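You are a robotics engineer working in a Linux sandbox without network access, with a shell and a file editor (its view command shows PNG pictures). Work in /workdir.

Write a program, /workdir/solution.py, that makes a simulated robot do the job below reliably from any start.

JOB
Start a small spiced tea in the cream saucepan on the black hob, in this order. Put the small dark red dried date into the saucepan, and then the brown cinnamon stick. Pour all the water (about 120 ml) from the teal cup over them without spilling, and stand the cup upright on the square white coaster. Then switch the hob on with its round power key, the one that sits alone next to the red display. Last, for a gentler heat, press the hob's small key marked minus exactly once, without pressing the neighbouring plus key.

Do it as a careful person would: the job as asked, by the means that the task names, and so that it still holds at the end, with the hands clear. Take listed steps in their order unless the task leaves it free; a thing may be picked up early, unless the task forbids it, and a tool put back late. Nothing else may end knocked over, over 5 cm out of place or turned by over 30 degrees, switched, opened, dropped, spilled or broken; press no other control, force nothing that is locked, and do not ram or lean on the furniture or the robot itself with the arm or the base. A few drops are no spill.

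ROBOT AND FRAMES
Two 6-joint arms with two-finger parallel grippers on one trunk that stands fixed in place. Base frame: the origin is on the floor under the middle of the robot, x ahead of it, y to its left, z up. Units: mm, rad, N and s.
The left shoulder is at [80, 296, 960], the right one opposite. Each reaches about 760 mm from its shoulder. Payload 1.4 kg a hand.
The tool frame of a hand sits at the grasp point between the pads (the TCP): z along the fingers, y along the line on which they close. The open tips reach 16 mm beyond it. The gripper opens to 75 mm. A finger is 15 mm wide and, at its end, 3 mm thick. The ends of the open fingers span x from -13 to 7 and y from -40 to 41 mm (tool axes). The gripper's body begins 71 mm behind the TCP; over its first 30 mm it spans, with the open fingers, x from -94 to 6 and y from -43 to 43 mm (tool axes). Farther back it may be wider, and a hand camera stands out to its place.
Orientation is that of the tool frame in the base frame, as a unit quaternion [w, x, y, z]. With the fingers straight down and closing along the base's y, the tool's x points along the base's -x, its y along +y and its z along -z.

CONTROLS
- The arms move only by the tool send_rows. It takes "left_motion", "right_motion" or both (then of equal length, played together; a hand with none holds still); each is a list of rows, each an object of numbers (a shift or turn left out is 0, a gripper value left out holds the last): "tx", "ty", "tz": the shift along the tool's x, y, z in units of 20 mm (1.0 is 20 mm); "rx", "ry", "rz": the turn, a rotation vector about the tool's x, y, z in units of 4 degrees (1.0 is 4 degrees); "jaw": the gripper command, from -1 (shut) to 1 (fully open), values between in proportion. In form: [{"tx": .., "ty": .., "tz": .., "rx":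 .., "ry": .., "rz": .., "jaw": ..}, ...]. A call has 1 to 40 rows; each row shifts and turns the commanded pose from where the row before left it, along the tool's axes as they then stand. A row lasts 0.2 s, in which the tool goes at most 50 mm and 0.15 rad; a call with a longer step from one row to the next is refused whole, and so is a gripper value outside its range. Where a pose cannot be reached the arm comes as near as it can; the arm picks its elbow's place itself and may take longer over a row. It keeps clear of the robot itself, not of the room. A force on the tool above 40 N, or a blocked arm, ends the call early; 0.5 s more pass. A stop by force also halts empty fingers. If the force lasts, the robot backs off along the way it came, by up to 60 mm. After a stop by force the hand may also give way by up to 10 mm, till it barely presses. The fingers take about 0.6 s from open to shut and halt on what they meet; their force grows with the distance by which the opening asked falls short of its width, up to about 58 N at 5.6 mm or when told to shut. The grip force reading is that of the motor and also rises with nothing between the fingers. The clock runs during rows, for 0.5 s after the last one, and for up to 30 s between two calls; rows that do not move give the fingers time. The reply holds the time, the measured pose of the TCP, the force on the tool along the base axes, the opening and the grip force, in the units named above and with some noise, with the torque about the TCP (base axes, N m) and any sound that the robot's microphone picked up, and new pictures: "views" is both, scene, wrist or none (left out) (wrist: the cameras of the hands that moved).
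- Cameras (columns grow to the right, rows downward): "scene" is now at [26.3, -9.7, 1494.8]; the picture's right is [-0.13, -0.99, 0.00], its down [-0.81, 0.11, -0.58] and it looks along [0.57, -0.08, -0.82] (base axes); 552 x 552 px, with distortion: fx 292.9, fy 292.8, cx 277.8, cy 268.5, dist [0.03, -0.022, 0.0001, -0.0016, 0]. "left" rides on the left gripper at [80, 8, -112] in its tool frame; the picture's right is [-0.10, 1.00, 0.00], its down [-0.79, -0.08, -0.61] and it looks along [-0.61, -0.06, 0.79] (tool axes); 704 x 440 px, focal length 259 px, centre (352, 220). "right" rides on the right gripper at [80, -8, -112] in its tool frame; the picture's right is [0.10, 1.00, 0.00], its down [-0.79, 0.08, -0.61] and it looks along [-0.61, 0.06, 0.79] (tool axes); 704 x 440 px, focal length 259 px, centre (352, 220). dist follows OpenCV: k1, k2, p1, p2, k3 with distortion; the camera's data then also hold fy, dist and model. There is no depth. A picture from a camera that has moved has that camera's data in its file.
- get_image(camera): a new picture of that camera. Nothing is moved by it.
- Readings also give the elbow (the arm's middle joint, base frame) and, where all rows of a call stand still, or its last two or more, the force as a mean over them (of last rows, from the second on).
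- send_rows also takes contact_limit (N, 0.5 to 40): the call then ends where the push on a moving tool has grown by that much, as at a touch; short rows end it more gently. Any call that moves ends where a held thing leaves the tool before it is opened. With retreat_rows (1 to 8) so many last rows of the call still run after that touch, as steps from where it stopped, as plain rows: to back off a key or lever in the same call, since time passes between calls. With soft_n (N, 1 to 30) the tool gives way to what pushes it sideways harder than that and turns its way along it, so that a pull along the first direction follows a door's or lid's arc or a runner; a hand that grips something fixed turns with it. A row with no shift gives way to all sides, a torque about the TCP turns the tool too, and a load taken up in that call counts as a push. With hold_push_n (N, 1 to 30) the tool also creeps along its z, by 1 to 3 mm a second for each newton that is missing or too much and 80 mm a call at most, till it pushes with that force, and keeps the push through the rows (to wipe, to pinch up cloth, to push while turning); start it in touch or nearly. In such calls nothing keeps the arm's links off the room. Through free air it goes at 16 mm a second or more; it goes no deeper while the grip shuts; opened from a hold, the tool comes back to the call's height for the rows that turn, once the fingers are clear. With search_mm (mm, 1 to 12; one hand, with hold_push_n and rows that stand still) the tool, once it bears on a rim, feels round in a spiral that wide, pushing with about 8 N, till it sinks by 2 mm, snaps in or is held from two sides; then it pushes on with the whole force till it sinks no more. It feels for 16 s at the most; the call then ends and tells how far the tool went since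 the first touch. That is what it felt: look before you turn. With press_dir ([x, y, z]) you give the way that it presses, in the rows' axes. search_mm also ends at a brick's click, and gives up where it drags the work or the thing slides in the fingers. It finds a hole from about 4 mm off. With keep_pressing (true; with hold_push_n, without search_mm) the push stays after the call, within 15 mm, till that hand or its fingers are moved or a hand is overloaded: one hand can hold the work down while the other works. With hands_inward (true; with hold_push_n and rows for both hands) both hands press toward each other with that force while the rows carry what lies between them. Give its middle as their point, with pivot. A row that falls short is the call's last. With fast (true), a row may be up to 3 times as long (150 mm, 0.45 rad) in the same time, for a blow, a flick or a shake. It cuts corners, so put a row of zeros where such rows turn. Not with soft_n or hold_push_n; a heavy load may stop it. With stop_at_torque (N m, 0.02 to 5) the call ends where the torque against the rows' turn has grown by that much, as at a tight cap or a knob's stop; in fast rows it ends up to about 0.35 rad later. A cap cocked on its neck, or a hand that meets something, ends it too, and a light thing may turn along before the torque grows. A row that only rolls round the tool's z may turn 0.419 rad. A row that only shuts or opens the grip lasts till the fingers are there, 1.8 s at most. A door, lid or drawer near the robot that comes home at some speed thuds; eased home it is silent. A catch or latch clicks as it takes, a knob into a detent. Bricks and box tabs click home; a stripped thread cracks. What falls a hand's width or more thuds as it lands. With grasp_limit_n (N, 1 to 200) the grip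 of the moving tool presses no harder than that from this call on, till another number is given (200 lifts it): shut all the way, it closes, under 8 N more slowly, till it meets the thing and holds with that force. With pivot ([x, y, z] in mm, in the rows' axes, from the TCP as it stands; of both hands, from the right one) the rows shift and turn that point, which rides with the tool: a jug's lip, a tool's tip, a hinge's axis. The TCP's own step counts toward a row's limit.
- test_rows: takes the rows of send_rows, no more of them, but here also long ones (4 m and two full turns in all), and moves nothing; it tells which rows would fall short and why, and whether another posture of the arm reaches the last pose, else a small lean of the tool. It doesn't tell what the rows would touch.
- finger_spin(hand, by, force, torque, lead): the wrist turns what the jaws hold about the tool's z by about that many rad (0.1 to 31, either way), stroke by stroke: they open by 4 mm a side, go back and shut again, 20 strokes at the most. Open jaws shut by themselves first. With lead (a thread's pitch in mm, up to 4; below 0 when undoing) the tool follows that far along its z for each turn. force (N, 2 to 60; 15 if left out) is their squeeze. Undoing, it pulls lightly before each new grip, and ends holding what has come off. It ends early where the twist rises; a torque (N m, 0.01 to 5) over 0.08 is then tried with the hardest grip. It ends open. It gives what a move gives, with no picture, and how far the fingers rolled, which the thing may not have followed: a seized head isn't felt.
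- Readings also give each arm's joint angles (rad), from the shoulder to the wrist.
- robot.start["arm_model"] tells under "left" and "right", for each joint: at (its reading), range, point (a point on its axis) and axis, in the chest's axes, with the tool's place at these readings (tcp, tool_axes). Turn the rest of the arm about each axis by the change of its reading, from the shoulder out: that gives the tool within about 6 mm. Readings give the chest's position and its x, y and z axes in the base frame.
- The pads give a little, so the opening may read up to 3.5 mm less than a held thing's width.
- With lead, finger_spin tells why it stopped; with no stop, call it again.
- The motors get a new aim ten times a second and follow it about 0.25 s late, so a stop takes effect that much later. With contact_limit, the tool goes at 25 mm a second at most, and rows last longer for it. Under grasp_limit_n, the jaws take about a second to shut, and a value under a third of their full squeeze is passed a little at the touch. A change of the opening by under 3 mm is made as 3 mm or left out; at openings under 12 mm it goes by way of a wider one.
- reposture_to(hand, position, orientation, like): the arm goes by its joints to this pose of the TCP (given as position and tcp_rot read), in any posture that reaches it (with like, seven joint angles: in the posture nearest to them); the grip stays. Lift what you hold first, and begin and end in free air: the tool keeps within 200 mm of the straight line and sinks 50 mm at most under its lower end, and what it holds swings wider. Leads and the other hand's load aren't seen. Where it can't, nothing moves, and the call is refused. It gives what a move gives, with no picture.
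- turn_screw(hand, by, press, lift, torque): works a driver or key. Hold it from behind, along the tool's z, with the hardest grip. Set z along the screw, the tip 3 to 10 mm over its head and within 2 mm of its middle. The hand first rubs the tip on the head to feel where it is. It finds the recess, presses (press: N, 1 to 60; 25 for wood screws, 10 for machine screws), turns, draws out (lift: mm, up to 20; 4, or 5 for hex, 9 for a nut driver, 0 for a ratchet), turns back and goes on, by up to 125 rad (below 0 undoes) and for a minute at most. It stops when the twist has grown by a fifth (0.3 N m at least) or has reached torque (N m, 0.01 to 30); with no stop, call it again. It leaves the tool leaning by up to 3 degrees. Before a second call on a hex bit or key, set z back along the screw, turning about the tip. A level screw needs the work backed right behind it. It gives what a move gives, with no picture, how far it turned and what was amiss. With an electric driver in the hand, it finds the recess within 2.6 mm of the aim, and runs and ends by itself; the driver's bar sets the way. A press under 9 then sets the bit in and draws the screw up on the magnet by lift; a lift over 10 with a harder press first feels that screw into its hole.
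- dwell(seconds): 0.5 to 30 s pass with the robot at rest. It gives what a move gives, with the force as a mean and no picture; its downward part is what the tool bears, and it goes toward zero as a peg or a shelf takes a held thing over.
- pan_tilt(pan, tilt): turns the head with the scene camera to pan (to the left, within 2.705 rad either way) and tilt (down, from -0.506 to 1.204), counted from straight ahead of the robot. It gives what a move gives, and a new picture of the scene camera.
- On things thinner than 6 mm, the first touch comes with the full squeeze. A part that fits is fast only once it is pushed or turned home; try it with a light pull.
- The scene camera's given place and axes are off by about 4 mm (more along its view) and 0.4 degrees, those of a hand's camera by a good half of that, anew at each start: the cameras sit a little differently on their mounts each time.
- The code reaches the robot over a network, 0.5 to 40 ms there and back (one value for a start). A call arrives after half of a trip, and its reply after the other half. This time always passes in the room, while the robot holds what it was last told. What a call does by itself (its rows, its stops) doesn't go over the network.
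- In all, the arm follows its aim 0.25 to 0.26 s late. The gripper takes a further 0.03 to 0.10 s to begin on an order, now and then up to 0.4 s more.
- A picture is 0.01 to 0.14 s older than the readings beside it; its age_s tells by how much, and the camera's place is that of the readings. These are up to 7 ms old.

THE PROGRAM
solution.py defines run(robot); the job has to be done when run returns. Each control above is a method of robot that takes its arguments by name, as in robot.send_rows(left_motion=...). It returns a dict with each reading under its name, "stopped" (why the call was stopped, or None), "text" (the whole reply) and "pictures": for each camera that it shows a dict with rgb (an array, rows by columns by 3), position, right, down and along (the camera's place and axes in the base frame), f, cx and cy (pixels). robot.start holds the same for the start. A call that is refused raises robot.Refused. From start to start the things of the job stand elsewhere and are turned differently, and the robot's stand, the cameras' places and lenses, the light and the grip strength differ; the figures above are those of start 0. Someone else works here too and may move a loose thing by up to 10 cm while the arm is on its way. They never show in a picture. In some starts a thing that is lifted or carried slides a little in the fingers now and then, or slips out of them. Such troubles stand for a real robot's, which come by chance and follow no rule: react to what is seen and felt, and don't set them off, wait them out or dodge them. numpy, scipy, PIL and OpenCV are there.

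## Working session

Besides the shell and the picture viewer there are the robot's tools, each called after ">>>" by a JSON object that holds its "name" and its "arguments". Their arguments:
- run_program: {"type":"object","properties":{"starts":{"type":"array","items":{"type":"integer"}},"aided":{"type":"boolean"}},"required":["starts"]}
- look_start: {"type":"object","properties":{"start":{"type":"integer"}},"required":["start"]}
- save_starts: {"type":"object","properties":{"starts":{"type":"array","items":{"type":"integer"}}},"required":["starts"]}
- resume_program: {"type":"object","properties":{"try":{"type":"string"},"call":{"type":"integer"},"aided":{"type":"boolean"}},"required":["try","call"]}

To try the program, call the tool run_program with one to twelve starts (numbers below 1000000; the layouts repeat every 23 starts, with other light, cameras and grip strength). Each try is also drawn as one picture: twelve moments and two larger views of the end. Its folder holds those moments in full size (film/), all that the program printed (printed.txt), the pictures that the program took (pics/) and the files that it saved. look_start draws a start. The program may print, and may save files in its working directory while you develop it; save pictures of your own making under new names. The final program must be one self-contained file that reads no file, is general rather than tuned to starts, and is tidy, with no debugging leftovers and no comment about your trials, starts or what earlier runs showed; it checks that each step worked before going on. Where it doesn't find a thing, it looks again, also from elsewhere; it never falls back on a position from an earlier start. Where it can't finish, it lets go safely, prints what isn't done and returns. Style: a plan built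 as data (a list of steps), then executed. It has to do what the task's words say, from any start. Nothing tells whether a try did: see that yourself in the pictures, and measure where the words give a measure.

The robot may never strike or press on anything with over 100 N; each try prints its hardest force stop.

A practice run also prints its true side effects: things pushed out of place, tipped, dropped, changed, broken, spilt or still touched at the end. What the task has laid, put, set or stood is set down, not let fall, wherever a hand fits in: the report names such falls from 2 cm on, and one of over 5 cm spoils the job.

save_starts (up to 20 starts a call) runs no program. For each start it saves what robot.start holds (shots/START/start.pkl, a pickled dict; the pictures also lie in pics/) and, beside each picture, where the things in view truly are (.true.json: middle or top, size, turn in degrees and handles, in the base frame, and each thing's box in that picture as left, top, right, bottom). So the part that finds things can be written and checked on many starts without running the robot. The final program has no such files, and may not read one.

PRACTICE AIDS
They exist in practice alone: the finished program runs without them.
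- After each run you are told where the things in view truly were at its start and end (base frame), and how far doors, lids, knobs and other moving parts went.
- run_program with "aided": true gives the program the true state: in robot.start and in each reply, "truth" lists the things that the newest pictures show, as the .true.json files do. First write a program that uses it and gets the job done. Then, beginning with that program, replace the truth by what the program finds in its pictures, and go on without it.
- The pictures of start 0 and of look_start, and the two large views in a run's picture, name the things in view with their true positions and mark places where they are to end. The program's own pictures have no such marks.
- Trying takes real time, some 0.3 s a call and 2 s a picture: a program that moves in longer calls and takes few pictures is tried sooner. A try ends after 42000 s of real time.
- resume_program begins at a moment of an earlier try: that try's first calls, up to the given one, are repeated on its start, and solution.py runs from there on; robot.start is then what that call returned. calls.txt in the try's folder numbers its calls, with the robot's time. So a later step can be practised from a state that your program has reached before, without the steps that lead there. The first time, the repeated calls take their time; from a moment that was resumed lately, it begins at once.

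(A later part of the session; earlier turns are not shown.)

View /workdir/view/m.jpg

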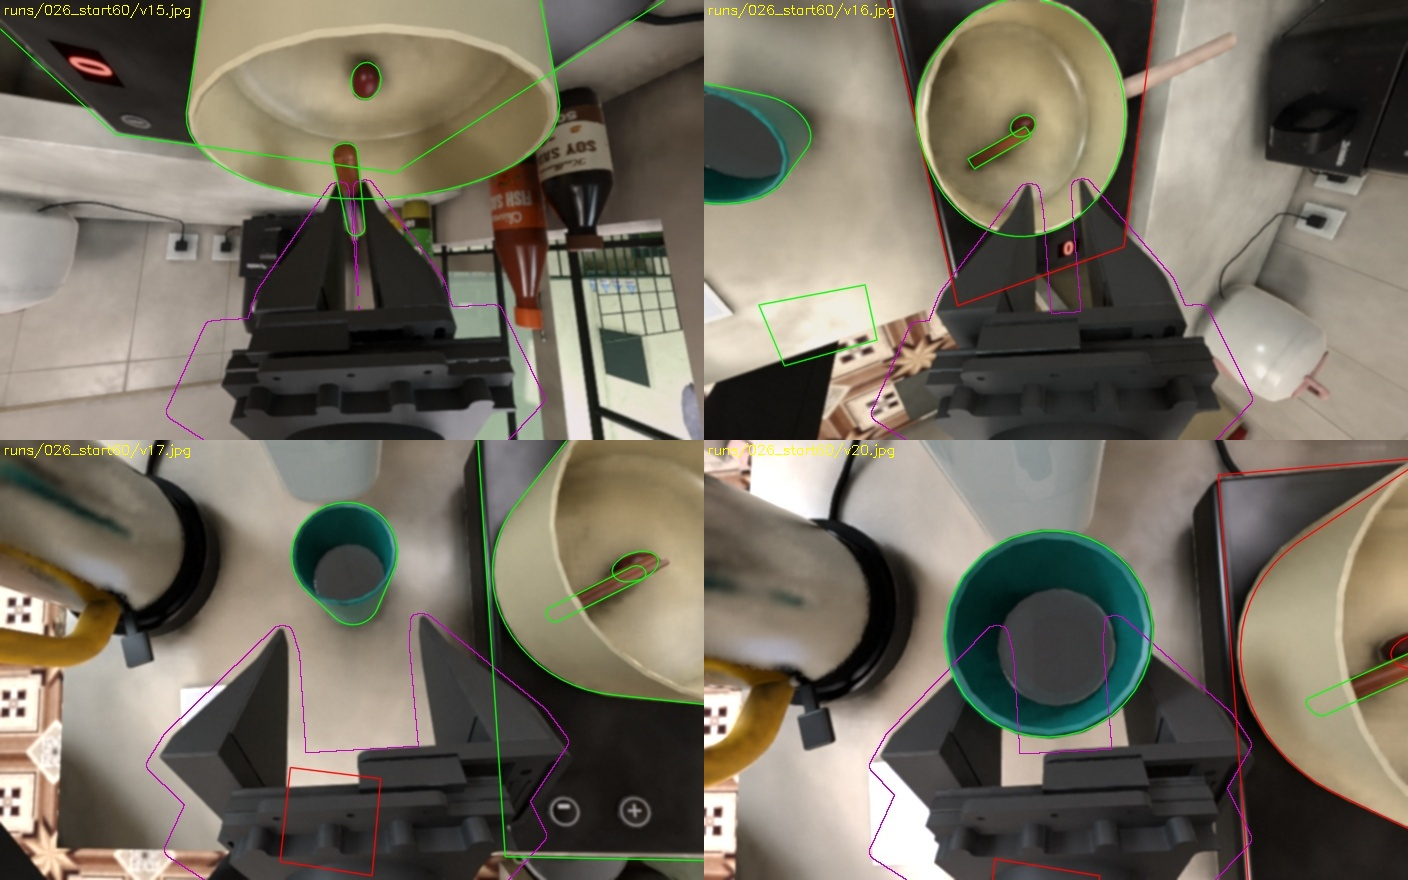

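```bash
cd /workdir && cat dev/src/30_see* dev/src/40_space*
```

```text
# ---------------------------------------------------------------- pictures

class Camera:
    """A pinhole camera; the columns of `axes` are its right, down and along."""

    def __init__(self, position, axes, focal, centre):
        self.position, self.axes, self.focal, self.centre = position, axes, focal, centre

    def depth(self, points):
        return (points - self.position) @ self.axes[:, 2]

    def project(self, points):
        local = (points - self.position) @ self.axes
        return local[..., :2] / np.maximum(local[..., 2:], 5) * self.focal + self.centre

    def on_level(self, pixels, z):
        """Where the rays through pixels meet the height z; far off for rays that never do."""
        flat = (np.asarray(pixels, float) - self.centre) / self.focal
        rays = flat @ self.axes[:, :2].T + self.axes[:, 2]
        return self.position + rays * (z - self.position[2]) / np.minimum(rays[..., 2:], -1e-3)


@dataclass
class Patch:
    """A part of a picture that has a thing's colour."""
    outline: np.ndarray     # convex
    worktop: float          # the share of the pixels round it that show the worktop
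    whole: bool             # whether the robot hides none of it

    @property
    def size(self):
        return np.sqrt(cv2.contourArea(self.outline))


class Picture:
    """One undistorted picture, its colours divided by the beige of the worktop and walls."""

    def __init__(self, data):
        focal, centre = np.array([data["f"], data.get("fy", data["f"])]), np.array([data["cx"], data["cy"]]) - 0.5
        rgb = np.ascontiguousarray(data["rgb"])
        if data.get("dist") is not None:
            lens = np.array([[focal[0], 0, centre[0]], [0, focal[1], centre[1]], [0, 0, 1]])
            rgb = cv2.undistort(rgb, lens, np.array(data["dist"], float))
        axes = Rotation.from_matrix(np.array([data["right"], data["down"], data["along"]]).T).as_matrix()
        self.stated = Camera(np.array(data["position"], float), axes, focal, centre)
        image = cv2.GaussianBlur(rgb.astype(np.float32), (0, 0), 0.7)
        r, g, b = sample = image[::3, ::3].reshape(-1, 3).T + 1
        beige = (g > 90) & (r < 248) & (abs(np.log(r / g) - 0.06) < 0.12) & (abs(np.log(g / b) - 0.12) < 0.14)
        white = np.median(sample[:, beige], axis=1) if beige.sum() > 200 else np.array([170.0, 160.0, 142.0])
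        self.image = image / white.astype(np.float32)
        self.size = np.array(image.shape[1::-1])
        self.border = hull(corners((0, self.size[0] - 1), (0, self.size[1] - 1), (0,))[:, :2])
        self.scores = {}

    def score(self, kind):
        if kind.colour not in self.scores:
            self.scores[kind.colour] = kind.colour(*self.image.transpose(2, 0, 1)).astype(np.float32)
        return self.scores[kind.colour]

    def blank(self):
        return np.zeros(self.image.shape[:2], np.uint8)

    def patches(self, kind, hidden):
        """The patches of a thing's colour, each alone and also joined with its smaller neighbours."""
        mask = ((self.score(kind) > kind.level) & (hidden == 0)).astype(np.uint8)
        count, labels, stats, _ = cv2.connectedComponentsWithStats(cv2.morphologyEx(mask, cv2.MORPH_OPEN, disc(1)))
        found = []
        for label in np.flatnonzero(stats[1:, 4] >= 8) + 1:
            left, top, width, height, _ = stats[label]
            window = np.s_[max(top - 8, 0):top + height + 8, max(left - 8, 0):left + width + 8]
            patch = (labels[window] == label).astype(np.uint8)
            near, covered = cv2.dilate(patch, disc(3)) > 0, hidden[window] > 0
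            r, g, b = self.image[window][(cv2.dilate(patch, disc(6)) > 0) & ~near & ~covered].T
            worktop = (g > 0.5) & (abs(r - g) < 0.13 * g) & (b > 0.85 * g)
            pixels = hull(np.argwhere(patch)[:, ::-1] + (window[1].start, window[0].start))
            found.append(Patch(hull(np.vstack(pixels[:, None] + circle(0.5 + kind.fringe, 0, 8)[:, :2])),
                               worktop.sum() / max(len(worktop), 1), not (near & covered).any()))
        middles, sizes = np.array([middle(p.outline) for p in found]), np.array([p.size for p in found])
        for patch, at in zip(found[:], middles):
            group = np.flatnonzero((norm(middles - at) < 1.3 * patch.size) & (sizes <= patch.size))
            if len(group) > 1:
                found.append(Patch(hull(np.vstack([found[i].outline for i in group])), patch.worktop,
                                   all(found[i].whole for i in group)))
        return found

    def silhouette(self, camera, points):
        """The part of a convex shape's outline that lies in the picture, or None."""
        area, part = cv2.intersectConvexConvex(hull(camera.project(points)), self.border)
        return hull(part[:, 0]) if area > 5 else None

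    def edges(self, kind, pixels, normals, reach, hidden):
        """How far along each outward normal the thing's colour ends; NaN where no clear edge shows."""
        steps = np.arange(-reach - 3, reach + 3.1, 0.5)
        places = pixels[:, None] + normals[:, None] * steps[:, None]
        drop = -gaussian_filter1d(sample_at(self.score(kind), places, np.nan), 2.0, axis=1, order=1, mode="nearest") * 8
        drop = np.nan_to_num(drop) * (sample_at(hidden, places) == 0)
        best = (drop * np.exp(-0.5 * (steps / reach) ** 2))[:, 6:-6].argmax(axis=1) + 6
        rows = np.arange(len(pixels))
        for _ in range(2):
            best = best + np.stack([drop[rows, best + shift] for shift in (-1, 0, 1)]).argmax(axis=0) - 1
        before, peak, after = (drop[rows, best + shift] for shift in (-1, 0, 1))
        offset = steps[best] + 0.25 * (before - after) / np.minimum(before - 2 * peak + after, -1e-6)
        return np.where((peak > 0.55 * kind.level) & (peak >= before) & (peak >= after), offset + kind.fringe, np.nan)

    def top_view(self, camera, centre, frame, half, step):
        """The picture resampled on a level patch round `centre`, whose axes are those of `frame`."""
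        xs, ys = np.meshgrid(*(np.arange(-h, h + step / 2, step) for h in half))
        pixels = camera.project(centre + np.dstack([xs, ys, 0 * xs]) @ frame.T)
        return cv2.remap(self.image, pixels.astype(np.float32), None, cv2.INTER_LINEAR)

    def ring(self, camera, centre, reach):
        """The pixel at the middle of the light round key that lies within `reach` of `centre`, or None."""
        step, half = 0.5, KEY_RADIUS + 6
        blur = max(0.7, 0.5 * camera.depth(centre) / camera.focal[0])
        view = np.log(self.top_view(camera, centre, np.eye(3), (half + reach,) * 2, step)[..., 1:].mean(axis=2) + 0.15)
        slopes = np.dstack([gaussian_filter(view, blur / step, order=order) for order in ((0, 1), (1, 0))])
        slopes /= np.hypot(norm(slopes), 0.025 / blur)[..., None]
        offsets = np.dstack(np.meshgrid(*[np.arange(-half, half + step / 2, step)] * 2))
        radius = norm(offsets)[..., None] + 1e-6
        band = np.exp(-0.5 * ((radius - KEY_RADIUS - 1.3 * blur) / blur) ** 2)
        match = cv2.matchTemplate(slopes, (-offsets / radius * band / band.sum()).astype(np.float32), cv2.TM_CCORR)
        _, best, _, at = cv2.minMaxLoc(match)
        shift = np.array(at) * step - reach
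        return camera.project(centre + np.r_[shift, 0]) if best > 0.55 and abs(shift).max() < reach - step else None


def differ(first, second):
    """Whether two views of the display both show a digit, and not the same one."""
    likeness = cv2.matchTemplate(first, second[12:-12, 12:-12], cv2.TM_CCOEFF_NORMED).max()
    return min(first.max(), second.max()) > GLOW.level and likeness < 0.85


def disc(radius):
    return cv2.getStructuringElement(cv2.MORPH_ELLIPSE, (2 * radius + 1,) * 2)


def sample_at(image, pixels, outside=0.0):
    return map_coordinates(image, [pixels[..., 1], pixels[..., 0]], order=1, cval=outside, output=float)


def hull(pixels):
    return cv2.convexHull(np.clip(pixels, -5000, 5000).astype(np.float32))[:, 0]


def paint(mask, pixels):
    """Fill the convex hull of the pixels."""
    cv2.fillConvexPoly(mask, hull(pixels).round().astype(np.int32), 1)
    return mask


def middle(polygon):
    moments = cv2.moments(polygon)
    return np.array([moments["m10"], moments["m01"]]) / moments["m00"] if moments["m00"] else polygon.mean(axis=0)


def long_axis(polygon):
    moments = cv2.moments(hull(polygon - polygon.mean(axis=0)))
    return 0.5 * np.arctan2(2 * moments["mu11"], moments["mu20"] - moments["mu02"])


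def overlap(patch, shape):
    """The common area of two convex polygons, as a share of their union and as a share of the first."""
    if shape is None:
        return 0.0, 0.0
    areas = max(cv2.contourArea(patch), 1e-6), cv2.contourArea(shape)
    common = min(max(cv2.intersectConvexConvex(patch, shape)[0], 0), *areas)
    return common / (sum(areas) - common), common / areas[0]


def outline(camera, points, count):
    """Evenly spaced places on the outline of a convex shape: weights that mix its points, and outward normals."""
    pixels = camera.project(points)
    behind = cv2.convexHull(pixels.astype(np.float32), returnPoints=False)[:, 0]
    ahead = np.roll(behind, -1)
    sides = pixels[ahead] - pixels[behind]
    ends = np.cumsum(norm(sides))
    at = (np.arange(count) + 0.5) / count * ends[-1]
    side = np.searchsorted(ends, at)
    part = 1 - (ends[side] - at) / norm(sides[side])
    depth = np.maximum(camera.depth(points), 5)
    near, far = (1 - part) / depth[behind[side]], part / depth[ahead[side]]
    weights = np.zeros((count, len(points)))
    weights[np.arange(count), behind[side]] = near / (near + far)
    weights[np.arange(count), ahead[side]] = far / (near + far)
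    return weights, sides[side][:, ::-1] * (1, -1) / norm(sides[side])[:, None]


# ---------------------------------------------------------------- estimate

@dataclass
class Sighting:
    """Points of one thing that were seen at pixels, each measured along one direction of the picture."""
    name: str
    points: np.ndarray      # in the thing's own frame
    pixels: np.ndarray
    normals: np.ndarray
    noise: float            # of each point alone, in pixels
    shift: float = 0.3      # of all of them together
    swell: float = 0.0      # of the outline's thickness
    key: str = ""           # the key of the hob that it shows

    @classmethod
    def of_spot(cls, name, point, pixel, noise, key=""):
        return cls(name, np.array([point] * 2), np.array([pixel] * 2), np.eye(2), noise, 0.0, 0.0, key)


class Estimate:
    """A Gaussian over named blocks of numbers, refined by a robust iterated Kalman step."""

    def __init__(self):
        self.mean, self.cov, self.blocks = np.zeros(0), np.zeros((0, 0)), {}

    def __getitem__(self, name):
        return self.mean[self.blocks[name]]

    def __contains__(self, name):
        return name in self.blocks

    def copy(self):
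        other = Estimate()
        other.mean, other.cov, other.blocks = self.mean.copy(), self.cov.copy(), dict(self.blocks)
        return other

    def reset(self, name, mean, spread):
        if name not in self.blocks:
            self.blocks[name] = np.arange(len(spread)) + len(self.mean)
            self.mean, self.cov = np.pad(self.mean, (0, len(spread))), np.pad(self.cov, (0, len(spread)))
        self.fade(name, 0.0, spread)
        self.mean[self.blocks[name]] = mean

    def fade(self, name, keep, spread):
        """Forget all but the part `keep` of a block that varies about zero by `spread`."""
        block = self.blocks[name]
        self.mean[block] *= keep
        self.cov[block] *= keep
        self.cov[:, block] *= keep
        self.loosen(name, np.sqrt(1 - keep ** 2) * np.asarray(spread))

    def loosen(self, name, spread):
        self.cov[self.blocks[name], self.blocks[name]] += np.square(spread)

    def refined(self, names, misses, noise, shared, guess):
        """The estimate near `guess` that also explains `misses(estimate)`, which depend on the named blocks."""
        new, used = guess.copy(), np.concatenate([self.blocks[name] for name in names])
        steps = 1e-3 * np.sqrt(self.cov[used, used]) + 1e-9
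        trust = None
        for _ in range(6):
            miss, slope = misses(new), np.zeros((len(noise), len(self.mean)))
            for index, step in zip(used, steps):
                new.mean[index] += step
                slope[:, index] = (misses(new) - miss) / step
                new.mean[index] -= step
            expected = slope @ self.cov @ slope.T + shared
            if trust is None:
                trust = 1 / (1 + miss ** 2 / (expected.diagonal() + noise ** 2) / 4) ** 2
            for _ in range(3):
                inverse = np.linalg.inv(expected + np.diag(noise ** 2 / trust))
                pull = inverse @ (slope @ (new.mean - self.mean) - miss)
                trust = 1 / (1 + (noise / trust * pull / 2) ** 2)
            before, new.mean = new.mean, self.mean + self.cov @ slope.T @ pull
            if abs(slope @ (new.mean - before)).max() < 0.2:
                break
        new.cov = self.cov - self.cov @ slope.T @ inverse @ slope @ self.cov
        new.cov = (new.cov + new.cov.T) / 2
        return new


# ---------------------------------------------------------------- planning

def evolve(points, costs, done, low, high, size):
    """Keep the cheapest points, the fewer the more is `done` (0 to 1), and breed `size` new ones from them."""
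    best = np.argsort(costs)[:int(size * (0.4 - 0.25 * done))]
    a, b, c = best[RANDOM.integers(len(best), size=(3, size))]
    parents = points[np.where(costs[a] < costs[b], a, b)]
    new = parents + RANDOM.uniform(0.2, 1.0, (size, 1)) * (points[b] - points[c])
    return best, np.clip(new + 0.002 * np.subtract(high, low) * RANDOM.normal(size=new.shape), low, high)


def search(cost, low, high, rounds=22, size=110):
    """The cheapest parameters that an evolution finds from a box of first guesses, and their cost."""
    points = RANDOM.uniform(low, high, (6 * size, len(low)))
    costs = cost(points)
    for done in np.arange(rounds) / rounds:
        best, new = evolve(points, costs, done, low, high, size)
        points, costs = np.vstack([points[best], new]), np.r_[costs[best], cost(new)]
    return points[costs.argmin()], costs.min()


def search_chain(rate, stages, low, high, rounds=24, size=130):
    """As `search`, for a chain of postures. `rate(points, stage)` gives their joint angles and costs."""
    def rated(points, stage):
        return np.column_stack([*rate(points, stage), points])

    tables = [rated(RANDOM.uniform(low, high, (60 * size, len(low))), stage) for stage in stages]
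    tables = [table[np.argsort(table[:, 6])[:3 * size]] for table in tables]
    for done in np.arange(rounds + 1) / rounds:
        links = [4 * norm(a[:, None, :6] - b[:, :6]) ** 2 for a, b in zip(tables, tables[1:])]
        before, after = [tables[0][:, 6]], [0.0]
        for link, table in zip(links, tables[1:]):
            before.append((before[-1][:, None] + link).min(axis=0) + table[:, 6])
        for link, table in zip(links[::-1], tables[:0:-1]):
            after.insert(0, (link + table[:, 6] + after[0]).min(axis=1))
        totals = [a + b for a, b in zip(before, after)]
        chain = np.array([table[total.argmin(), 7:] for table, total in zip(tables, totals)])
        for i, stage in enumerate(stages):
            best, new = evolve(tables[i][:, 7:], totals[i], done, low, high, size)
            tables[i] = np.vstack([tables[i][best], rated(new, stage)])
    return chain, totals[0].min()


def usable(found):
    """The parameters that a search has found, unless they cost too much."""
    parameters, cost = found
    if cost > 150:
        raise Again("there is no room for the hand")
    return parameters


def spheres(radius, spacing, *points):
    """Rows of (x, y, z, radius) along a chain of points."""
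    centres = np.concatenate([line(a, b, spacing) for a, b in zip(points, points[1:])])
    return np.c_[centres, np.full(len(centres), radius)]


def hand_spheres(opening):
    parts = [spheres(12, 18, (-83, -32, -77), (-5, -32, -77), (-5, 32, -77), (-83, 32, -77), (-83, -32, -77)),
             spheres(30, 24, (-44, 0, -100), (-44, 0, -195)),
             spheres(12, 14, (-15, 0, -125), (80, 0, -125)), spheres(19, 16, (87, -8, -121), (87, 8, -121))]
    for f in fingers(opening):
        parts += [spheres(0, 12, f[0], f[4]), spheres(0, 12, f[2], f[7]),
                  spheres(0, 13, f[1], f[5], f[8], f[3]), spheres(0, 16, f[[1, 3]].mean(0), f[[5, 8]].mean(0))]
    return np.concatenate(parts)


def solid(aside, above):
    """Signed distance to an upright body, from the distances beside it and above its top."""
    return np.hypot(excess(aside), excess(above)) + np.minimum(np.maximum(aside, above), 0)


def post(foot, low_radius, top_radius, height):
    def distance(x, y, z):
        radius = low_radius + (top_radius - low_radius) * np.clip((z - foot[2]) / height, 0, 1)
        return solid(np.hypot(x - foot[0], y - foot[1]) - radius, z - foot[2] - height)
    return distance


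def block(foot, frame, half, height):
    def distance(x, y, z):
        along = [abs((x - foot[0]) * axis[0] + (y - foot[1]) * axis[1]) - h for axis, h in zip(frame.T, half)]
        return solid(solid(*along), z - foot[2] - height)
    return distance


def pot(foot):
    def distance(x, y, z):
        aside = np.hypot(x - foot[0], y - foot[1]) - PAN_RADIUS
        wall = solid(abs(aside + 1.5) - 1.5, z - foot[2] - PAN_HEIGHT)
        return np.minimum(wall, solid(aside, z - foot[2] - PAN_FLOOR))
    return distance


class Space:
    """The room that one arm has with a given opening and load. All joint angles here are true ones."""
    LINKS = np.linspace(0, 1, 8)[:, None]
    EASY = np.array([0.15, 0.15, 0.35, 0.15, 0.15, 0.15])   # the room that a joint would like before its ends

    def __init__(self, world, arm, opening=None, load=None, without=()):
        self.kin, self.level = world.kin(arm), world.level
        error = world.errors(arm, arm.q, 0)
        self.low, self.high = arm.kin.low + excess(error), arm.kin.high - excess(-error)
        self.obstacles = [distance for name, distance in world.obstacles().items() if name not in without]
        self.upright = world.in_hand(arm)[1][:, 2] if world.holder("cup") is arm else None
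        self.below = world.est["cup"][:2] if arm.held and arm.held.name != "cup" and "cup" in world.heights else None
        self.hand = hand_spheres(arm.opening if opening is None else opening)
        if arm.held and load is None:
            load = arm.held.name, *world.in_hand(arm), 0.0
        if load:
            name, origin, frame, slack = load
            points = KINDS[name].shape[::max(len(KINDS[name].shape) // 26, 1)] @ frame.T + origin
            self.hand = np.vstack([self.hand, np.c_[points, np.full(len(points), -slack)]])

    def gaps(self, q):
        """How near hand and arm come to the things, and how near to the worktop."""
        (_, elbow, wrist, centre, tcp), _, tool = self.kin.chain(q)
        hand = self.hand[:, :3] @ np.swapaxes(tool, -1, -2) + tcp[..., None, :]
        links = wrist[..., None, :] + (elbow - wrist)[..., None, :] * self.LINKS
        points = np.concatenate([hand, links, centre[..., None, :]], axis=-2)
        radii = np.r_[self.hand[:, 3], np.full(len(self.LINKS) + 1, 42.0)]
        x, y, z = np.moveaxis(points, -1, 0).astype(np.float32, order="C")
        nearest = np.min([distance(x, y, z) for distance in self.obstacles], axis=0)
        own = np.hypot(x - self.kin.base[0], y - self.kin.base[1])[..., :len(self.hand)].min(axis=-1) - 90
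        return np.minimum((nearest - radii).min(axis=-1), own), (z - self.level - radii).min(axis=-1)

    def strain(self, q, far=0.0):
        """What it costs to be near or past the ends of the joints' ranges, or out of reach by `far`."""
        room = np.minimum(q - self.low, self.high - q)
        return 20 * far + (3000 * excess(-room) + 10 * excess(1 - room / self.EASY) ** 2).sum(axis=-1)

    def risk(self, q):
        """What it costs to tip the cup farther than is safe, or to carry anything else over it."""
        position, tool = self.kin.pose(q)
        if self.upright is not None:
            return 3 * excess(np.arccos(np.clip((tool @ self.upright)[..., 2], -1, 1)) / DEG, 30)
        return 0.0 if self.below is None else 0.2 * excess(85 - norm(position[..., :2] - self.below))

    def detour(self, start, q):
        """What it costs to get from a posture to others: the way, and the risks on it and at its end."""
        on_the_way = sum(self.risk(start + part * (q - start)) for part in (1 / 3, 2 / 3))
        return 1.5 * norm(q - start) + self.risk(q) + 0.1 * on_the_way

    def cost(self, q, far, margin, floor=None):
        """Strain, plus the lack of `margin` from the things and of `floor` (else `margin`) from the worktop."""
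        total = self.strain(q, far)
        near = total < 400
        gap, height = self.gaps(q[near])
        lack = excess(np.maximum(margin - gap, (margin if floor is None else floor) - height))
        total[near] += np.minimum(3 * lack + 12 * excess(lack, 0.6 * margin), 400)
        total[~near] += 400
        return total

    def pose_cost(self, position, tool, margin, floor=None):
        return self.cost(*self.kin.joints(position, tool), margin, floor)

    def route(self, start, goal, margin):
        """Waypoints from start to goal that keep the margin, or near the ends the gap that the ends have."""
        ends = np.array([start, goal])
        end_gaps, end_places = np.minimum(*self.gaps(ends)), self.kin.pose(ends)[0]

        def measure(vias, steps):
            nodes = np.concatenate([np.broadcast_to(start, (len(vias), 1, 6)), vias.reshape(len(vias), -1, 6),
                                    np.broadcast_to(goal, (len(vias), 1, 6))], axis=1)
            legs, parts = np.diff(nodes, axis=1), (np.arange(steps) + 0.5) / steps
            q = (nodes[:, :-1, None] + legs[:, :, None] * parts[:, None]).reshape(len(vias), -1, 6)
            away = norm(self.kin.pose(q)[0][:, :, None] - end_places)
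            wanted = np.minimum((end_gaps - 2 + 0.25 * away).min(axis=2), margin)
            lack = excess(wanted - np.minimum(*self.gaps(q))) + excess(self.risk(q), self.risk(start))
            return lack.max(axis=1), lack.mean(axis=1) + 2 * norm(legs * (2, 2, 1.5, 1, 1, 0.6)).sum(axis=1)

        best, least = np.zeros(0), measure(np.zeros((1, 0)), 60)[0][0]
        for count in (1, 2):
            if least > 1:
                low = np.tile(np.maximum(ends.min(axis=0) - 0.7, self.low + 0.03), count)
                high = np.tile(np.minimum(ends.max(axis=0) + 0.7, self.high - 0.03), count)
                vias, _ = search(lambda v: sum(measure(v, 24 // (count + 1))), low, high, 10 + 6 * count, 50)
                lack = measure(vias[None], 40)[0][0]
                best, least = (vias, lack) if lack < least else (best, least)
        if least > 0.6 * margin:
            raise Again("no free way was found")
        return [*best.reshape(-1, 6), goal]
```

```bash
cd /workdir && cat dev/src/50_world* dev/src/60_hand*
```

```text
# ---------------------------------------------------------------- what the robot believes

@dataclass
class Spot:
    """A patch of a picture, and the place (x, y, turn) and height at which a thing would look like it."""
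    patch: Patch
    place: np.ndarray
    height: float
    fit: float


@dataclass
class Held:
    """A thing in a hand, its pose in the tool frame, and the pose from which it was taken up."""
    name: str
    origin: np.ndarray
    frame: np.ndarray
    taken_from: tuple


class World:
    """The places of the things and the errors of arms and cameras, kept up to date from pictures."""
    ARM_ERRORS = {"offset": np.array([0.5, 0.6, 0.7, 4.0, 1.8, 5.0]) * DEG,
                  "play": np.full(6, 0.16 * DEG),
                  "sag": np.full(3, 0.5 * DEG),
                  "wander": np.array([0.06, 0.08, 0.1, 0.15, 0.15, 0.2]) * DEG,
                  "shift": np.full(3, 40.0),
                  "tilt": np.full(2, 0.8 * DEG),
                  "stretch": np.full(3, 2.0),
                  "mount": np.r_[1.5, 1.5, 2.0, np.full(3, 0.22 * DEG)]}
    USUAL_ERRORS = {"play": -0.2 * DEG, "sag": 0.3 * DEG}
    TCP_ERROR = 4.0     # in the posture in which the arm starts
    SCENE_MOUNT = np.r_[4.0, 4.0, 6.0, np.full(3, 0.4 * DEG)]
    SLIP = np.r_[2.5, 1.5, 2.5, np.array([1.5, 4.0, 1.5]) * DEG]
    MEMORY = 0.7    # the joint travel over which the wander is forgotten

    def __init__(self, robot):
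        self.robot, self.est = robot, Estimate()
        self.arms = [Arm(robot, name) for name in ("left", "right")]
        self.heights = {}       # of the things found, over the worktop
        self.seen = set()       # the things that the last picture showed
        self.cup_full = True
        self.est.reset("level", 750, [40])
        self.est.reset("scene mount", 0, self.SCENE_MOUNT)
        for arm in self.arms:
            for part, spread in self.ARM_ERRORS.items():
                self.est.reset(f"{arm.name} {part}", self.USUAL_ERRORS.get(part, 0), spread)
            self.est = self.est.refined([f"{arm.name} {part}" for part in ("offset", "shift", "tilt")],
                                        lambda est: self.tool(arm, est)[0] - arm.kin.pose(arm.q)[0],
                                        np.full(3, self.TCP_ERROR), 0, self.est)

    @property
    def level(self):
        return self.est["level"][0]

    def errors(self, arm, q, way, est=None):
        """True joint angles minus motor angles."""
        offset, play, sag, wander = ((est or self.est)[f"{arm.name} {part}"] for part in list(self.ARM_ERRORS)[:4])
        reach = norm(np.array(arm.kin.chain(q)[0])[:, :2] - arm.kin.base[:2])
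        levers = (reach[3:].mean() - reach[:3]) / (400, 300, 150) - 1
        fresh = np.exp(-norm(q - arm.seen_at) / self.MEMORY)
        return offset + play * way + wander * fresh + np.r_[0, sag * levers, 0, 0]

    def joints(self, arm, est=None):
        return arm.q + self.errors(arm, arm.q, arm.way, est)

    def kin(self, arm, est=None):
        """The arm's true kinematics."""
        return arm.kin.altered(*((est or self.est)[f"{arm.name} {part}"] for part in ("shift", "tilt", "stretch")))

    def tool(self, arm, est=None):
        return self.kin(arm, est).pose(self.joints(arm, est))

    def in_hand(self, arm, est=None):
        slip = (est or self.est)[arm.held.name + " slip"]
        swivel = rotation(slip[3:])
        return swivel @ arm.held.origin + slip[:3], swivel @ arm.held.frame

    def holder(self, name):
        return next((arm for arm in self.arms if arm.held and arm.held.name == name), None)

    def pose(self, name, est=None):
        """The middle of a thing's foot, and its axes."""
        est, arm = est or self.est, self.holder(name)
        if arm:
            (position, tool), (origin, frame) = self.tool(arm, est), self.in_hand(arm, est)
            return position + tool @ origin, tool @ frame
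        x, y, yaw = est[name]
        return np.array([x, y, est["level"][0] + self.heights[name]]), turn(2, yaw)

    def placed(self, name, points, est=None):
        origin, frame = self.pose(name, est)
        return origin + points @ frame.T

    def has_moved(self, name, origin, frame):
        """Whether a thing is no longer about in this pose."""
        now, now_frame = self.pose(name)
        return norm(now - origin) > 15 or (name in ("date", "stick") and abs(frame[:, 0] @ now_frame[:, 0]) < 0.93)

    def put(self, name, place, height, spread=30.0):
        self.est.reset(name, place, [spread, spread, spread * DEG])
        self.heights[name] = height

    def forget(self, name):
        self.heights.pop(name, None)

    def middle(self):
        """The middle of the job's things that have been found."""
        places = [self.pose(name)[0] for name in THINGS if name in self.heights]
        if not places:
            raise Failed("none of the things is to be seen")
        return np.mean(places, axis=0)

    def take_up(self, arm, name):
        """Note that a thing is now in the hand, where the closing fingers have pushed it."""
        (position, tool), (origin, frame) = self.tool(arm), self.pose(name)
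        origin, frame = tool.T @ (origin - position), tool.T @ frame
        if KINDS[name].period:
            frame = turn(2, -np.arctan(frame[1, 0] / frame[0, 0])) @ frame
        origin -= Y * (origin + frame @ KINDS[name].shape.mean(axis=0))[1]
        arm.held = Held(name, origin, frame, (position + tool @ origin, tool @ frame))
        arm.weight = WEIGHTS[name] + WEIGHTS["water"] * (name == "cup" and self.cup_full)
        self.est.reset(name + " slip", 0, self.SLIP)

    def let_go(self, arm):
        name = arm.held.name
        origin, frame = self.pose(name)
        arm.held, arm.weight = None, 0.0
        self.put(name, np.r_[origin[:2], np.arctan2(frame[1, 0], frame[0, 0])], self.support(name, lambda _: origin))

    def support(self, name, point_at):
        """The height of what a thing rests on, if at each height it would be at `point_at(height)`."""
        if name == "pan":
            return HOB_HEIGHT
        rests = {"pan": (HOB_HEIGHT + PAN_FLOOR, lambda p: norm(p) < PAN_RADIUS),
                 "hob": (HOB_HEIGHT, lambda p: all(abs(p) < HOB_HALF)),
                 "coaster": (COASTER_HEIGHT, lambda p: all(abs(p) < COASTER_HALF))}
        for other in {"date": rests, "stick": rests, "cup": ["coaster"]}.get(name, ()):
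            if other in self.heights:
                (origin, frame), (height, contains) = self.pose(other), rests[other]
                if contains(((point_at(height) - origin) @ frame)[:2]):
                    return height
        return 0.0

    def obstacles(self):
        """For each name, the function that gives the distance of points from that thing."""
        makers = {"pan": lambda origin, frame: pot(origin),
                  "hob": lambda origin, frame: block(origin, frame, HOB_HALF, HOB_HEIGHT + 2),
                  "cup": lambda origin, frame: post(origin, CUP_FOOT, CUP_RIM, CUP_HEIGHT),
                  "date": lambda origin, frame: post(origin, 12, 12, 18),
                  "stick": lambda origin, frame: block(origin, frame, (35, 6), 12)}
        found = {name: make(*self.pose(name)) for name, make in makers.items()
                 if name in self.heights and not self.holder(name)}
        found["robot"] = block(np.zeros(3), np.eye(3), PLATFORM[:2], PLATFORM[2])
        if "hob" in self.heights:
            origin, frame = self.pose("hob")
            for name, (x, y, *half, height) in BLOCKS.items():
                found[name] = block(origin + frame @ (x, y, 0), frame, half, height)
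            for name, (x, y, *size) in POSTS.items():
                found[name] = post(origin + frame @ (x, y, 0), *size)
        return found

    # ------------------------------------------------------------ looking

    def look(self, arm=None):
        """Take a picture with an arm's camera, or else with the head's, and learn from it."""
        still = arm or self.arms[0]
        reply = self.robot.send_rows(**{still.name + "_motion": [STILL]}, views="wrist" if arm else "scene")
        for each in self.arms:
            each.take(reply)
        view = View(self, Picture(reply["pictures"][arm.name if arm else "scene"]), arm)
        view.study()
        return view


class View:
    """One picture, matched with what the robot believes."""
    FARTHEST_MOVE = 150
    MISFIT = 0.08       # the most by which a patch may speak against a place that no edges bear out

    def __init__(self, world, picture, arm):
        self.world, self.picture, self.arm = world, picture, arm
        for each in world.arms:
            world.est.fade(each.name + " wander", np.exp(-norm(each.q - each.seen_at) / world.MEMORY),
                           world.ARM_ERRORS["wander"])
            each.seen_at = each.q
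            if each.held:
                world.est.loosen(each.held.name + " slip", 0.5 * world.SLIP)
        for name in {"date", "stick", "cup"} & set(world.heights):
            world.est.loosen(name, (0.3, 0.3, DEG))
        self.robot_mask = self.robot_pixels()

    def camera(self, est=None):
        est, stated = est or self.world.est, self.picture.stated
        position, axes = stated.position, stated.axes
        if self.arm:
            (read, read_tool), (true, tool) = self.arm.kin.pose(self.arm.q), self.world.tool(self.arm, est)
            position, axes = true + tool @ read_tool.T @ (position - read), tool @ read_tool.T @ axes
        mount = est[(self.arm.name if self.arm else "scene") + " mount"]
        return Camera(position + axes @ mount[:3], axes @ rotation(mount[3:]), stated.focal, stated.centre)

    def robot_pixels(self):
        mask, camera = self.picture.blank(), self.camera()
        for arm in self.world.arms:
            (*links, position), _, tool = self.world.kin(arm).chain(self.world.joints(arm))
            for part in fingers(arm.opening) + [RAILS]:
                if camera.depth(position + part @ tool.T).min() > 10:
                    paint(mask, camera.project(position + part @ tool.T))
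            balls = hand_spheres(arm.opening)
            balls[:, :3] = position + balls[:, :3] @ tool.T
            for *centre, radius in [] if arm is self.arm else np.vstack([balls, spheres(48, 25, *links)]):
                depth = camera.depth(np.array(centre))
                if depth > radius + 20:
                    at = np.clip(camera.project(np.array(centre)), -5000, 5000).astype(int)
                    cv2.circle(mask, at.tolist(), int(1.15 * radius * camera.focal[0] / depth), 1, -1)
        return cv2.dilate(mask, disc(7 if self.arm else 3))

    def hidden(self, name, camera):
        """The pixels that show the robot, or something that it holds other than the named thing."""
        mask = self.robot_mask
        for other in (arm.held.name for arm in self.world.arms if arm.held and arm.held.name != name):
            load = camera.project(self.world.placed(other, KINDS[other].shape))
            mask = mask | cv2.dilate(paint(self.picture.blank(), load), disc(7))
        return mask

    def shows(self, name, camera, points):
        """Which points of a thing are in the picture with nothing in front of them."""
        world, pixels = self.world, camera.project(points)
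        free = (sample_at(self.hidden(name, camera), pixels, 1.0) == 0) & (camera.depth(points) > 40)
        free &= ((pixels > 8) & (pixels < self.picture.size - 9)).all(axis=1)
        ways, along = camera.position - points, np.arange(8.0, 330, 7)
        rays = points[:, None] + ways[:, None] * np.minimum(along / norm(ways)[:, None], 1)[..., None]
        for other, distance in world.obstacles().items():
            if other != name:
                free &= (distance(*rays.transpose(2, 0, 1)) > np.minimum(0.2 * along - 2, 4)).all(axis=1)
        return free

    def fitted(self, name, camera, patch, height, yaw):
        """The spot at which a thing with this turn covers the patch best."""
        kind, frame, picture = KINDS[name], turn(2, yaw), self.picture
        shape = kind.shape @ frame.T
        z = self.world.level + height + shape[:, 2].mean()
        target = camera.on_level(middle(patch.outline), z)
        origin = target - shape.mean(axis=0)
        for _ in range(3):
            model = picture.silhouette(camera, origin + shape)
            if model is not None:
                origin += target - camera.on_level(middle(model), z)
        fit, _ = overlap(patch.outline, picture.silhouette(camera, origin + shape))
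        return Spot(patch, np.r_[origin[:2], yaw], height, fit)

    def plausible(self, name, point, patch):
        """Whether the thing could be at this point: within reach, and a small one on the worktop or the hob."""
        world = self.world
        if point[0] < PLATFORM[0] or min(norm((point - arm.kin.base)[:2]) for arm in world.arms) > 800:
            return False
        if name in world.heights and norm(point[:2] - world.est[name][:2]) > self.FARTHEST_MOVE:
            return False
        if name not in ("date", "stick", "coaster"):
            return True
        return ("hob" in world.heights and 30 < norm(point - world.placed("hob", DISPLAY)) < 700
                and (patch.worktop > 0.5 or point[2] > world.level + HOB_HEIGHT))

    def spot(self, name, camera):
        """The spot in the picture that is most likely the thing, or None."""
        world, kind, spots = self.world, KINDS[name], []
        half = world.level + kind.shape[:, 2].mean()
        for patch in self.picture.patches(kind, self.robot_mask):
            height = world.support(name, lambda h: camera.on_level(middle(patch.outline), half + h))
            if self.plausible(name, camera.on_level(middle(patch.outline), half + height), patch):
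                yaw = long_axis(camera.on_level(patch.outline, half + height)[:, :2])
                spots.append(self.fitted(name, camera, patch, height, yaw))
                if name == "coaster" and patch.size > 8:
                    spots += [self.fitted(name, camera, patch, height, yaw)
                              for yaw in np.arange(0, kind.period, 7.5 * DEG)]
        last = world.est[name][:2] if name in world.heights else None
        spots = [spot for spot in spots
                 if spot.fit > kind.sure and camera.depth(self.at_spot(spot, kind.shape)).min() > 60]
        return max(spots, default=None,
                   key=lambda spot: spot.fit - (0 if last is None else norm(spot.place[:2] - last) / 600))

    def hob_spot(self, camera):
        """The spot at which the picture has a red display in a row with three light keys on black, or None."""
        light = cv2.GaussianBlur(self.picture.image[..., 1], (0, 0), 1.5)
        keys, frames = np.array(list(KEYS.values())) - DISPLAY, turn(2, np.arange(360) * DEG)
        around = keys[:, None] + circle(23, 0, 6)
        body = corners((-110, -50, 10, 70, 120), (-100, -70), (HOB_HEIGHT,)) - DISPLAY
        spots = []
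< truncated lines 289-310 >
...e].shape.mean(axis=0)], 1 + spot.patch.size * (1 - spot.fit) / 4
            if spot.patch.whole and spot.height <= HOB_HEIGHT:
                found += [Sighting.of_spot(name, p, camera.project(self.at_spot(spot, p)), noise) for p in points]
        return found

    def edge_sightings(self, est, reach, play=0.0):
        """What the picture shows of the keys, and of outlines within `reach` pixels or `play` mm of those in `est`."""
        world, camera, found = self.world, self.camera(est), []
        for name, kind in KINDS.items():
            if name not in world.heights:
                continue
            shape = kind.shape[camera.depth(world.placed(name, kind.shape, est)) > 20]
            if len(shape) < 0.6 * len(kind.shape):
                continue
            points = world.placed(name, shape, est)
            weights, normals = outline(camera, points, 28 if camera.depth(points).min() > 70 else 70)
            free = self.shows(name, camera, weights @ points)
            if free.sum() < 6:
                continue
            weights, normals, pixels = weights[free], normals[free], camera.project(weights[free] @ points)
            scale = camera.focal[0] / camera.depth(weights @ points).mean()
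            rough, loose = kind.rough * scale, play * scale * (not world.holder(name))
            offsets = self.picture.edges(kind, pixels, normals, np.ceil(max(reach + rough, loose)),
                                         self.hidden(name, camera))
            clear = np.isfinite(offsets)
            if clear.mean() > 0.6 and clear.sum() >= 6:
                pixels = pixels + normals * offsets[:, None]
                found.append(Sighting(name, weights[clear] @ shape, pixels[clear], normals[clear],
                                      np.hypot(0.5, rough), np.hypot(0.3, 0.5 * rough), np.hypot(0.5, rough)))
        if "hob" in world.heights:
            for key, point in KEYS.items():
                rim = world.placed("hob", point + circle(KEY_RADIUS + 2, 0, 8), est)
                if self.shows("hob", camera, rim).all():
                    if (pixel := self.picture.ring(camera, rim.mean(axis=0), 12)) is not None:
                        found.append(Sighting.of_spot("hob", point, pixel, 0.6, key))
        return found

    def explain(self, sightings, guess):
        """The world's estimate refined by the sightings."""
        world = self.world
        if not sightings:
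            return guess
        names, arms = {"level", "scene mount"}, {self.arm}
        for sighting in sightings:
            arms.add(world.holder(sighting.name))
            names.add(sighting.name + " slip" * bool(world.holder(sighting.name)))
        names |= {f"{arm.name} {part}" for arm in arms if arm for part in world.ARM_ERRORS}

        def misses(est):
            camera = self.camera(est)
            return np.concatenate([((camera.project(world.placed(s.name, s.points, est)) - s.pixels) * s.normals).sum(1)
                                   for s in sightings])

        noise = np.concatenate([np.full(len(s.points), s.noise) for s in sightings])
        shared = block_diag(*[s.shift ** 2 * s.normals @ s.normals.T + s.swell ** 2 for s in sightings])
        return world.est.refined(sorted(names), misses, noise, shared, guess)

    def digit(self):
        """The glow of the hob's display, as seen from above."""
        origin, frame = self.world.pose("hob")
        view = self.picture.top_view(self.camera(), origin + frame @ DISPLAY, frame, (18, 18), 0.5)
        return excess(GLOW.colour(*view.transpose(2, 0, 1))).astype(np.float32)

    def misfit(self, name, spot, est):
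        """How far a patch speaks against the thing's place in `est`: it must fit worse there, and stick out."""
        expected = self.picture.silhouette(self.camera(est), self.world.placed(name, KINDS[name].shape, est))
        fit, inside = overlap(spot.patch.outline, expected)
        return min(spot.fit - fit, 1 - inside)

    def in_full(self, name, spot, camera):
        """Whether all of a thing at this spot would be in view."""
        points = self.at_spot(spot, KINDS[name].shape)
        return self.shows(name, camera, outline(camera, points, 20)[0] @ points).mean() > 0.85

    def follow_cup(self):
        """Notice when the cup in this hand has slid: its rim is as round as ever, but smaller or elsewhere."""
        world, arm, kind, camera = self.world, self.arm, KINDS["cup"], self.camera()
        expected, rim = hull(camera.project(world.placed("cup", kind.shape))), CUP_HEIGHT * Z
        for patch in self.picture.patches(kind, self.picture.blank()):
            scale, at = np.sqrt(cv2.contourArea(expected)) / patch.size, middle(patch.outline)
            likeness, _ = overlap(patch.outline, hull(at + (expected - middle(expected)) / scale))
            if 0.3 < overlap(patch.outline, expected)[0] < 0.86 and likeness > 0.9:
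                (origin, frame), slide = world.in_hand(arm), camera.depth(world.placed("cup", rim)) * (scale - 1)
                arm.held = Held("cup", origin - slide * frame[:, 2], frame, arm.held.taken_from)
                world.est.reset("cup slip", 0, world.SLIP)
                world.est = self.explain([Sighting.of_spot("cup", rim, at, 2.0)], world.est)
                return

    def study(self):
        """Line the picture up by patches of colour, notice what is new or has moved, then refine by edges."""
        world, camera, spots = self.world, self.camera(), {}
        if self.arm and self.arm is world.holder("cup"):
            self.follow_cup()
        for name in (name for name in THINGS if not world.holder(name)):
            spot = self.hob_spot(camera) if name == "hob" else self.spot(name, camera)
            if spot and name not in world.heights and spot.patch.whole:
                world.put(name, spot.place, spot.height)
            if spot and name in world.heights:
                spots[name] = spot
        marks = self.marks(spots, camera)
        spots.pop("hob", None)
        guess = self.explain(marks, world.est)
        guess = self.explain(marks + (sightings := self.edge_sightings(guess, 6, 10)), guess)
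        for name, spot in spots.items():
            if self.misfit(name, spot, guess) > (0.2 if any(s.name == name for s in sightings) else self.MISFIT):
                moved = self.spot(name, self.camera(guess))
                if moved and self.in_full(name, moved, self.camera(guess)):
                    world.put(name, moved.place, moved.height)
                    guess = self.explain(marks, world.est)
        for reach in (6, 3):
            sightings = self.edge_sightings(guess, reach)
            guess = self.explain(sightings, guess)
        world.est = guess if sightings else world.est
        world.seen = {s.name for s in sightings if not s.key}
        world.seen |= {name for name, spot in spots.items() if self.misfit(name, spot, world.est) < self.MISFIT}
        for s in sightings:
            point = world.placed(s.name, s.points[0])
            if s.key and norm(self.camera().on_level(s.pixels[0], point[2]) - point) < 4:
                world.seen |= {"hob", s.key}
# ---------------------------------------------------------------- moving and looking with one hand

class Hand:
    """Moves one arm in true joint angles and poses, as the world's estimate has them."""
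    REST = np.array([-1.2, -0.35, 1.65, 1.2, np.pi / 2, 0.0])
    TALLEST = 270   # over the worktop: no thing on it is taken to reach so high
    HINDERED = 12   # an arm that stays so far from its goal has met something

    def __init__(self, world, arm):
        self.world, self.arm = world, arm
        self.calibrated = self.resting = False
        self.trail = []     # the postures by which the hand came into a tight place

    @property
    def kin(self):
        return self.world.kin(self.arm)

    @property
    def q(self):
        return self.world.joints(self.arm)

    @property
    def pose(self):
        return self.world.tool(self.arm)

    def space(self, **options):
        return Space(self.world, self.arm, **options)

    def joints(self, position, tool):
        """The joint angles for a pose that was planned, if it still is in reach."""
        q, far = self.kin.joints(position, tool)
        if self.space().strain(q, far) > 100:
            raise Again(f"the {self.arm.name} arm does not reach far enough")
        return q

    def motor_angles(self, path):
        way = np.clip(self.arm.way + (path[-1] - [self.q, *path][-2]) / self.arm.BACKLASH, -1, 1)
        return [q - self.world.errors(self.arm, q, way) for q in path]

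    def go(self, path, pace=1.0, within=None, free=True):
        """Follow waypoints; with `within`, nudge on till the TCP is that near the last one."""
        self.resting = False
        for _ in range(3):
            stopped = self.arm.follow(self.motor_angles(path), pace, free)
            self.check_hold()
            if stopped:
                raise Again(f"the {self.arm.name} arm was stopped: {stopped}")
            path, miss = path[-1:], norm(self.pose[0] - self.kin.pose(path[-1])[0])
            if within is None or miss < within:
                return
        if miss > self.HINDERED:
            raise Again(f"the {self.arm.name} arm is hindered")

    def check_hold(self):
        """Notice when what the hand held is no longer between the fingers."""
        arm = self.arm
        if arm.held and arm.opening < 0.5 * WIDTHS[arm.held.name]:
            name = arm.held.name
            self.world.let_go(arm)
            self.world.forget(name)
            raise Again(f"the {name} slipped out of the fingers")

    def creep(self, path, pace, **options):
        """Go into a tight place, and remember the way out."""
        self.trail += [self.q, *path[:-1]]
        self.go(path, pace, **options)

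    def back_off(self):
        """Leave a tight place by the way the hand came, from as far as it got."""
        trail, self.trail = self.trail, []
        if trail:
            self.go(trail[norm(trail - self.q).argmin()::-1], 0.6, free=False)

    def withdraw(self, shift, pace):
        """Leave a tight place in a straight line if the arm can, else upwards by the shoulder alone."""
        (position, tool), self.trail = self.pose, []
        q, far = self.kin.joints(line(position, position + shift, 30)[1:], tool)
        if self.space().strain(q, far).max() > 45:
            q = [raised(self.q, norm(shift) / norm((position - self.kin.base)[:2]))]
        self.go(list(q), pace)

    def travel(self, goal, margin=35):
        self.back_off()
        held = self.arm.held
        self.go(self.space().route(self.q, goal, margin), 0.5 if held and held.name == "cup" else 1.0)

    def tap(self, down, up, force):
        """In one call, go down to a posture, press slowly up to a force, and go up again. Returns the reply."""
        arm, (down, up) = self.arm, (self.motor_angles([down]), self.motor_angles([up]))
        rows = arm.rows(down, 0.15)
        for share in line([0], [force], 1.5)[1:, 0]:
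            arm.weight = -share
            rows += arm.rows(down, 1.0)
        arm.weight = 0.0
        arm.send(rows + [STILL] + arm.rows(up, 0.5) + [STILL])
        return arm.reply

    def rest(self):
        """Fold the arm up and aside, out of the head's view."""
        if not self.resting:
            self.travel(self.REST, 45)
            self.resting = True

    def unfold_blind(self):
        """Go to rest before anything has been seen: straight up, and then round above everything."""
        self.withdraw(150 * Z, 1.0)
        self.go([np.r_[self.q[0], self.REST[1:]], self.REST])
        self.resting = True

    def look(self):
        return self.world.look(self.arm)

    def room_in_view(self):
        """How far each pixel of the hand's camera is from the picture's edge, the hand and what it holds."""
        arm, parts = self.arm, [np.vstack([*fingers(self.arm.opening), RAILS])]
        if arm.held:
            origin, frame = self.world.in_hand(arm)
            parts.append(origin + KINDS[arm.held.name].shape @ frame.T)
        hidden = np.pad(np.zeros(np.round(2 * arm.lens.centre[::-1] - 2).astype(int), np.uint8), 1, constant_values=1)
        for part in parts:
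            paint(hidden, arm.lens.project(part))
        return cv2.distanceTransform(1 - hidden, cv2.DIST_L2, 3)

    def look_at(self, points, distance, roll=None, floor=60):
        """Go where the camera has a clear, steep view of the points, and look."""
        self.back_off()
        space, lens, now, room = self.space(), self.arm.lens, self.q, self.room_in_view()
        points, along = np.reshape(points, (-1, 3)), np.arange(25.0, 300, 12)[:, None]

        def cost(q):
            position, tool = self.kin.pose(q)
            rays = (position + tool @ lens.position)[:, None] - points
            length, pixels = norm(rays), lens.project((points - position[:, None]) @ tool)
            sight = np.moveaxis(points[:, None] + along * (rays / length[..., None])[:, :, None], -1, 0)
            clear = np.min([gap(*sight.astype(np.float32)) for gap in space.obstacles], axis=(0, 3))
            view = (0.1 * abs(length - distance) + 3 * excess(14 - clear) + 40 * excess(0.9 - rays[..., 2] / length)
                    + 0.7 * excess(60 - sample_at(room, pixels)) + 0.02 * norm(pixels - lens.centre))
            return (view.mean(axis=1) + space.cost(q, 0, 50, floor) + space.detour(now, q)
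                    + (0 if roll is None else 15 * abs(q[:, 5] - roll)))

        self.travel(search(cost, space.low, space.high, 30)[0], 45)
        return self.look()

    def calibrate(self, work):
        """Learn the arm's errors from two high views. A view that does not match the head's is not learnt from."""
        world, good = self.world, 0
        landmarks = [name for name in ("hob", "pan", "cup", "coaster") if name in world.heights][:2]
        points = [work + 30 * Z]
        for name in landmarks:
            points += [world.placed(name, p) for p in (KEYS.values() if name == "hob" else [KINDS[name].shape.mean(0)])]
        for roll in (0.6, -0.6, 0.0, 1.1, -1.1):
            if good < 2:
                before = world.est.copy(), dict(world.heights)
                self.look_at(points, 400, roll, self.TALLEST)
                if world.seen >= set(landmarks):
                    good += 1
                else:
                    world.est, world.heights = before
        if not good:
            raise Again(f"the {self.arm.name} hand's camera does not show what the head's does")
        self.calibrated = True

    def doubt(self):
        """Have the arm's errors learnt anew before its next use."""
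        for part, spread in self.world.ARM_ERRORS.items():
            self.world.est.loosen(f"{self.arm.name} {part}", 0.15 * spread)
        self.calibrated = False


def raised(q, angle):
    """The same posture with the shoulder turned up."""
    return q - np.array([0, angle, 0, 0, 0, 0])
```

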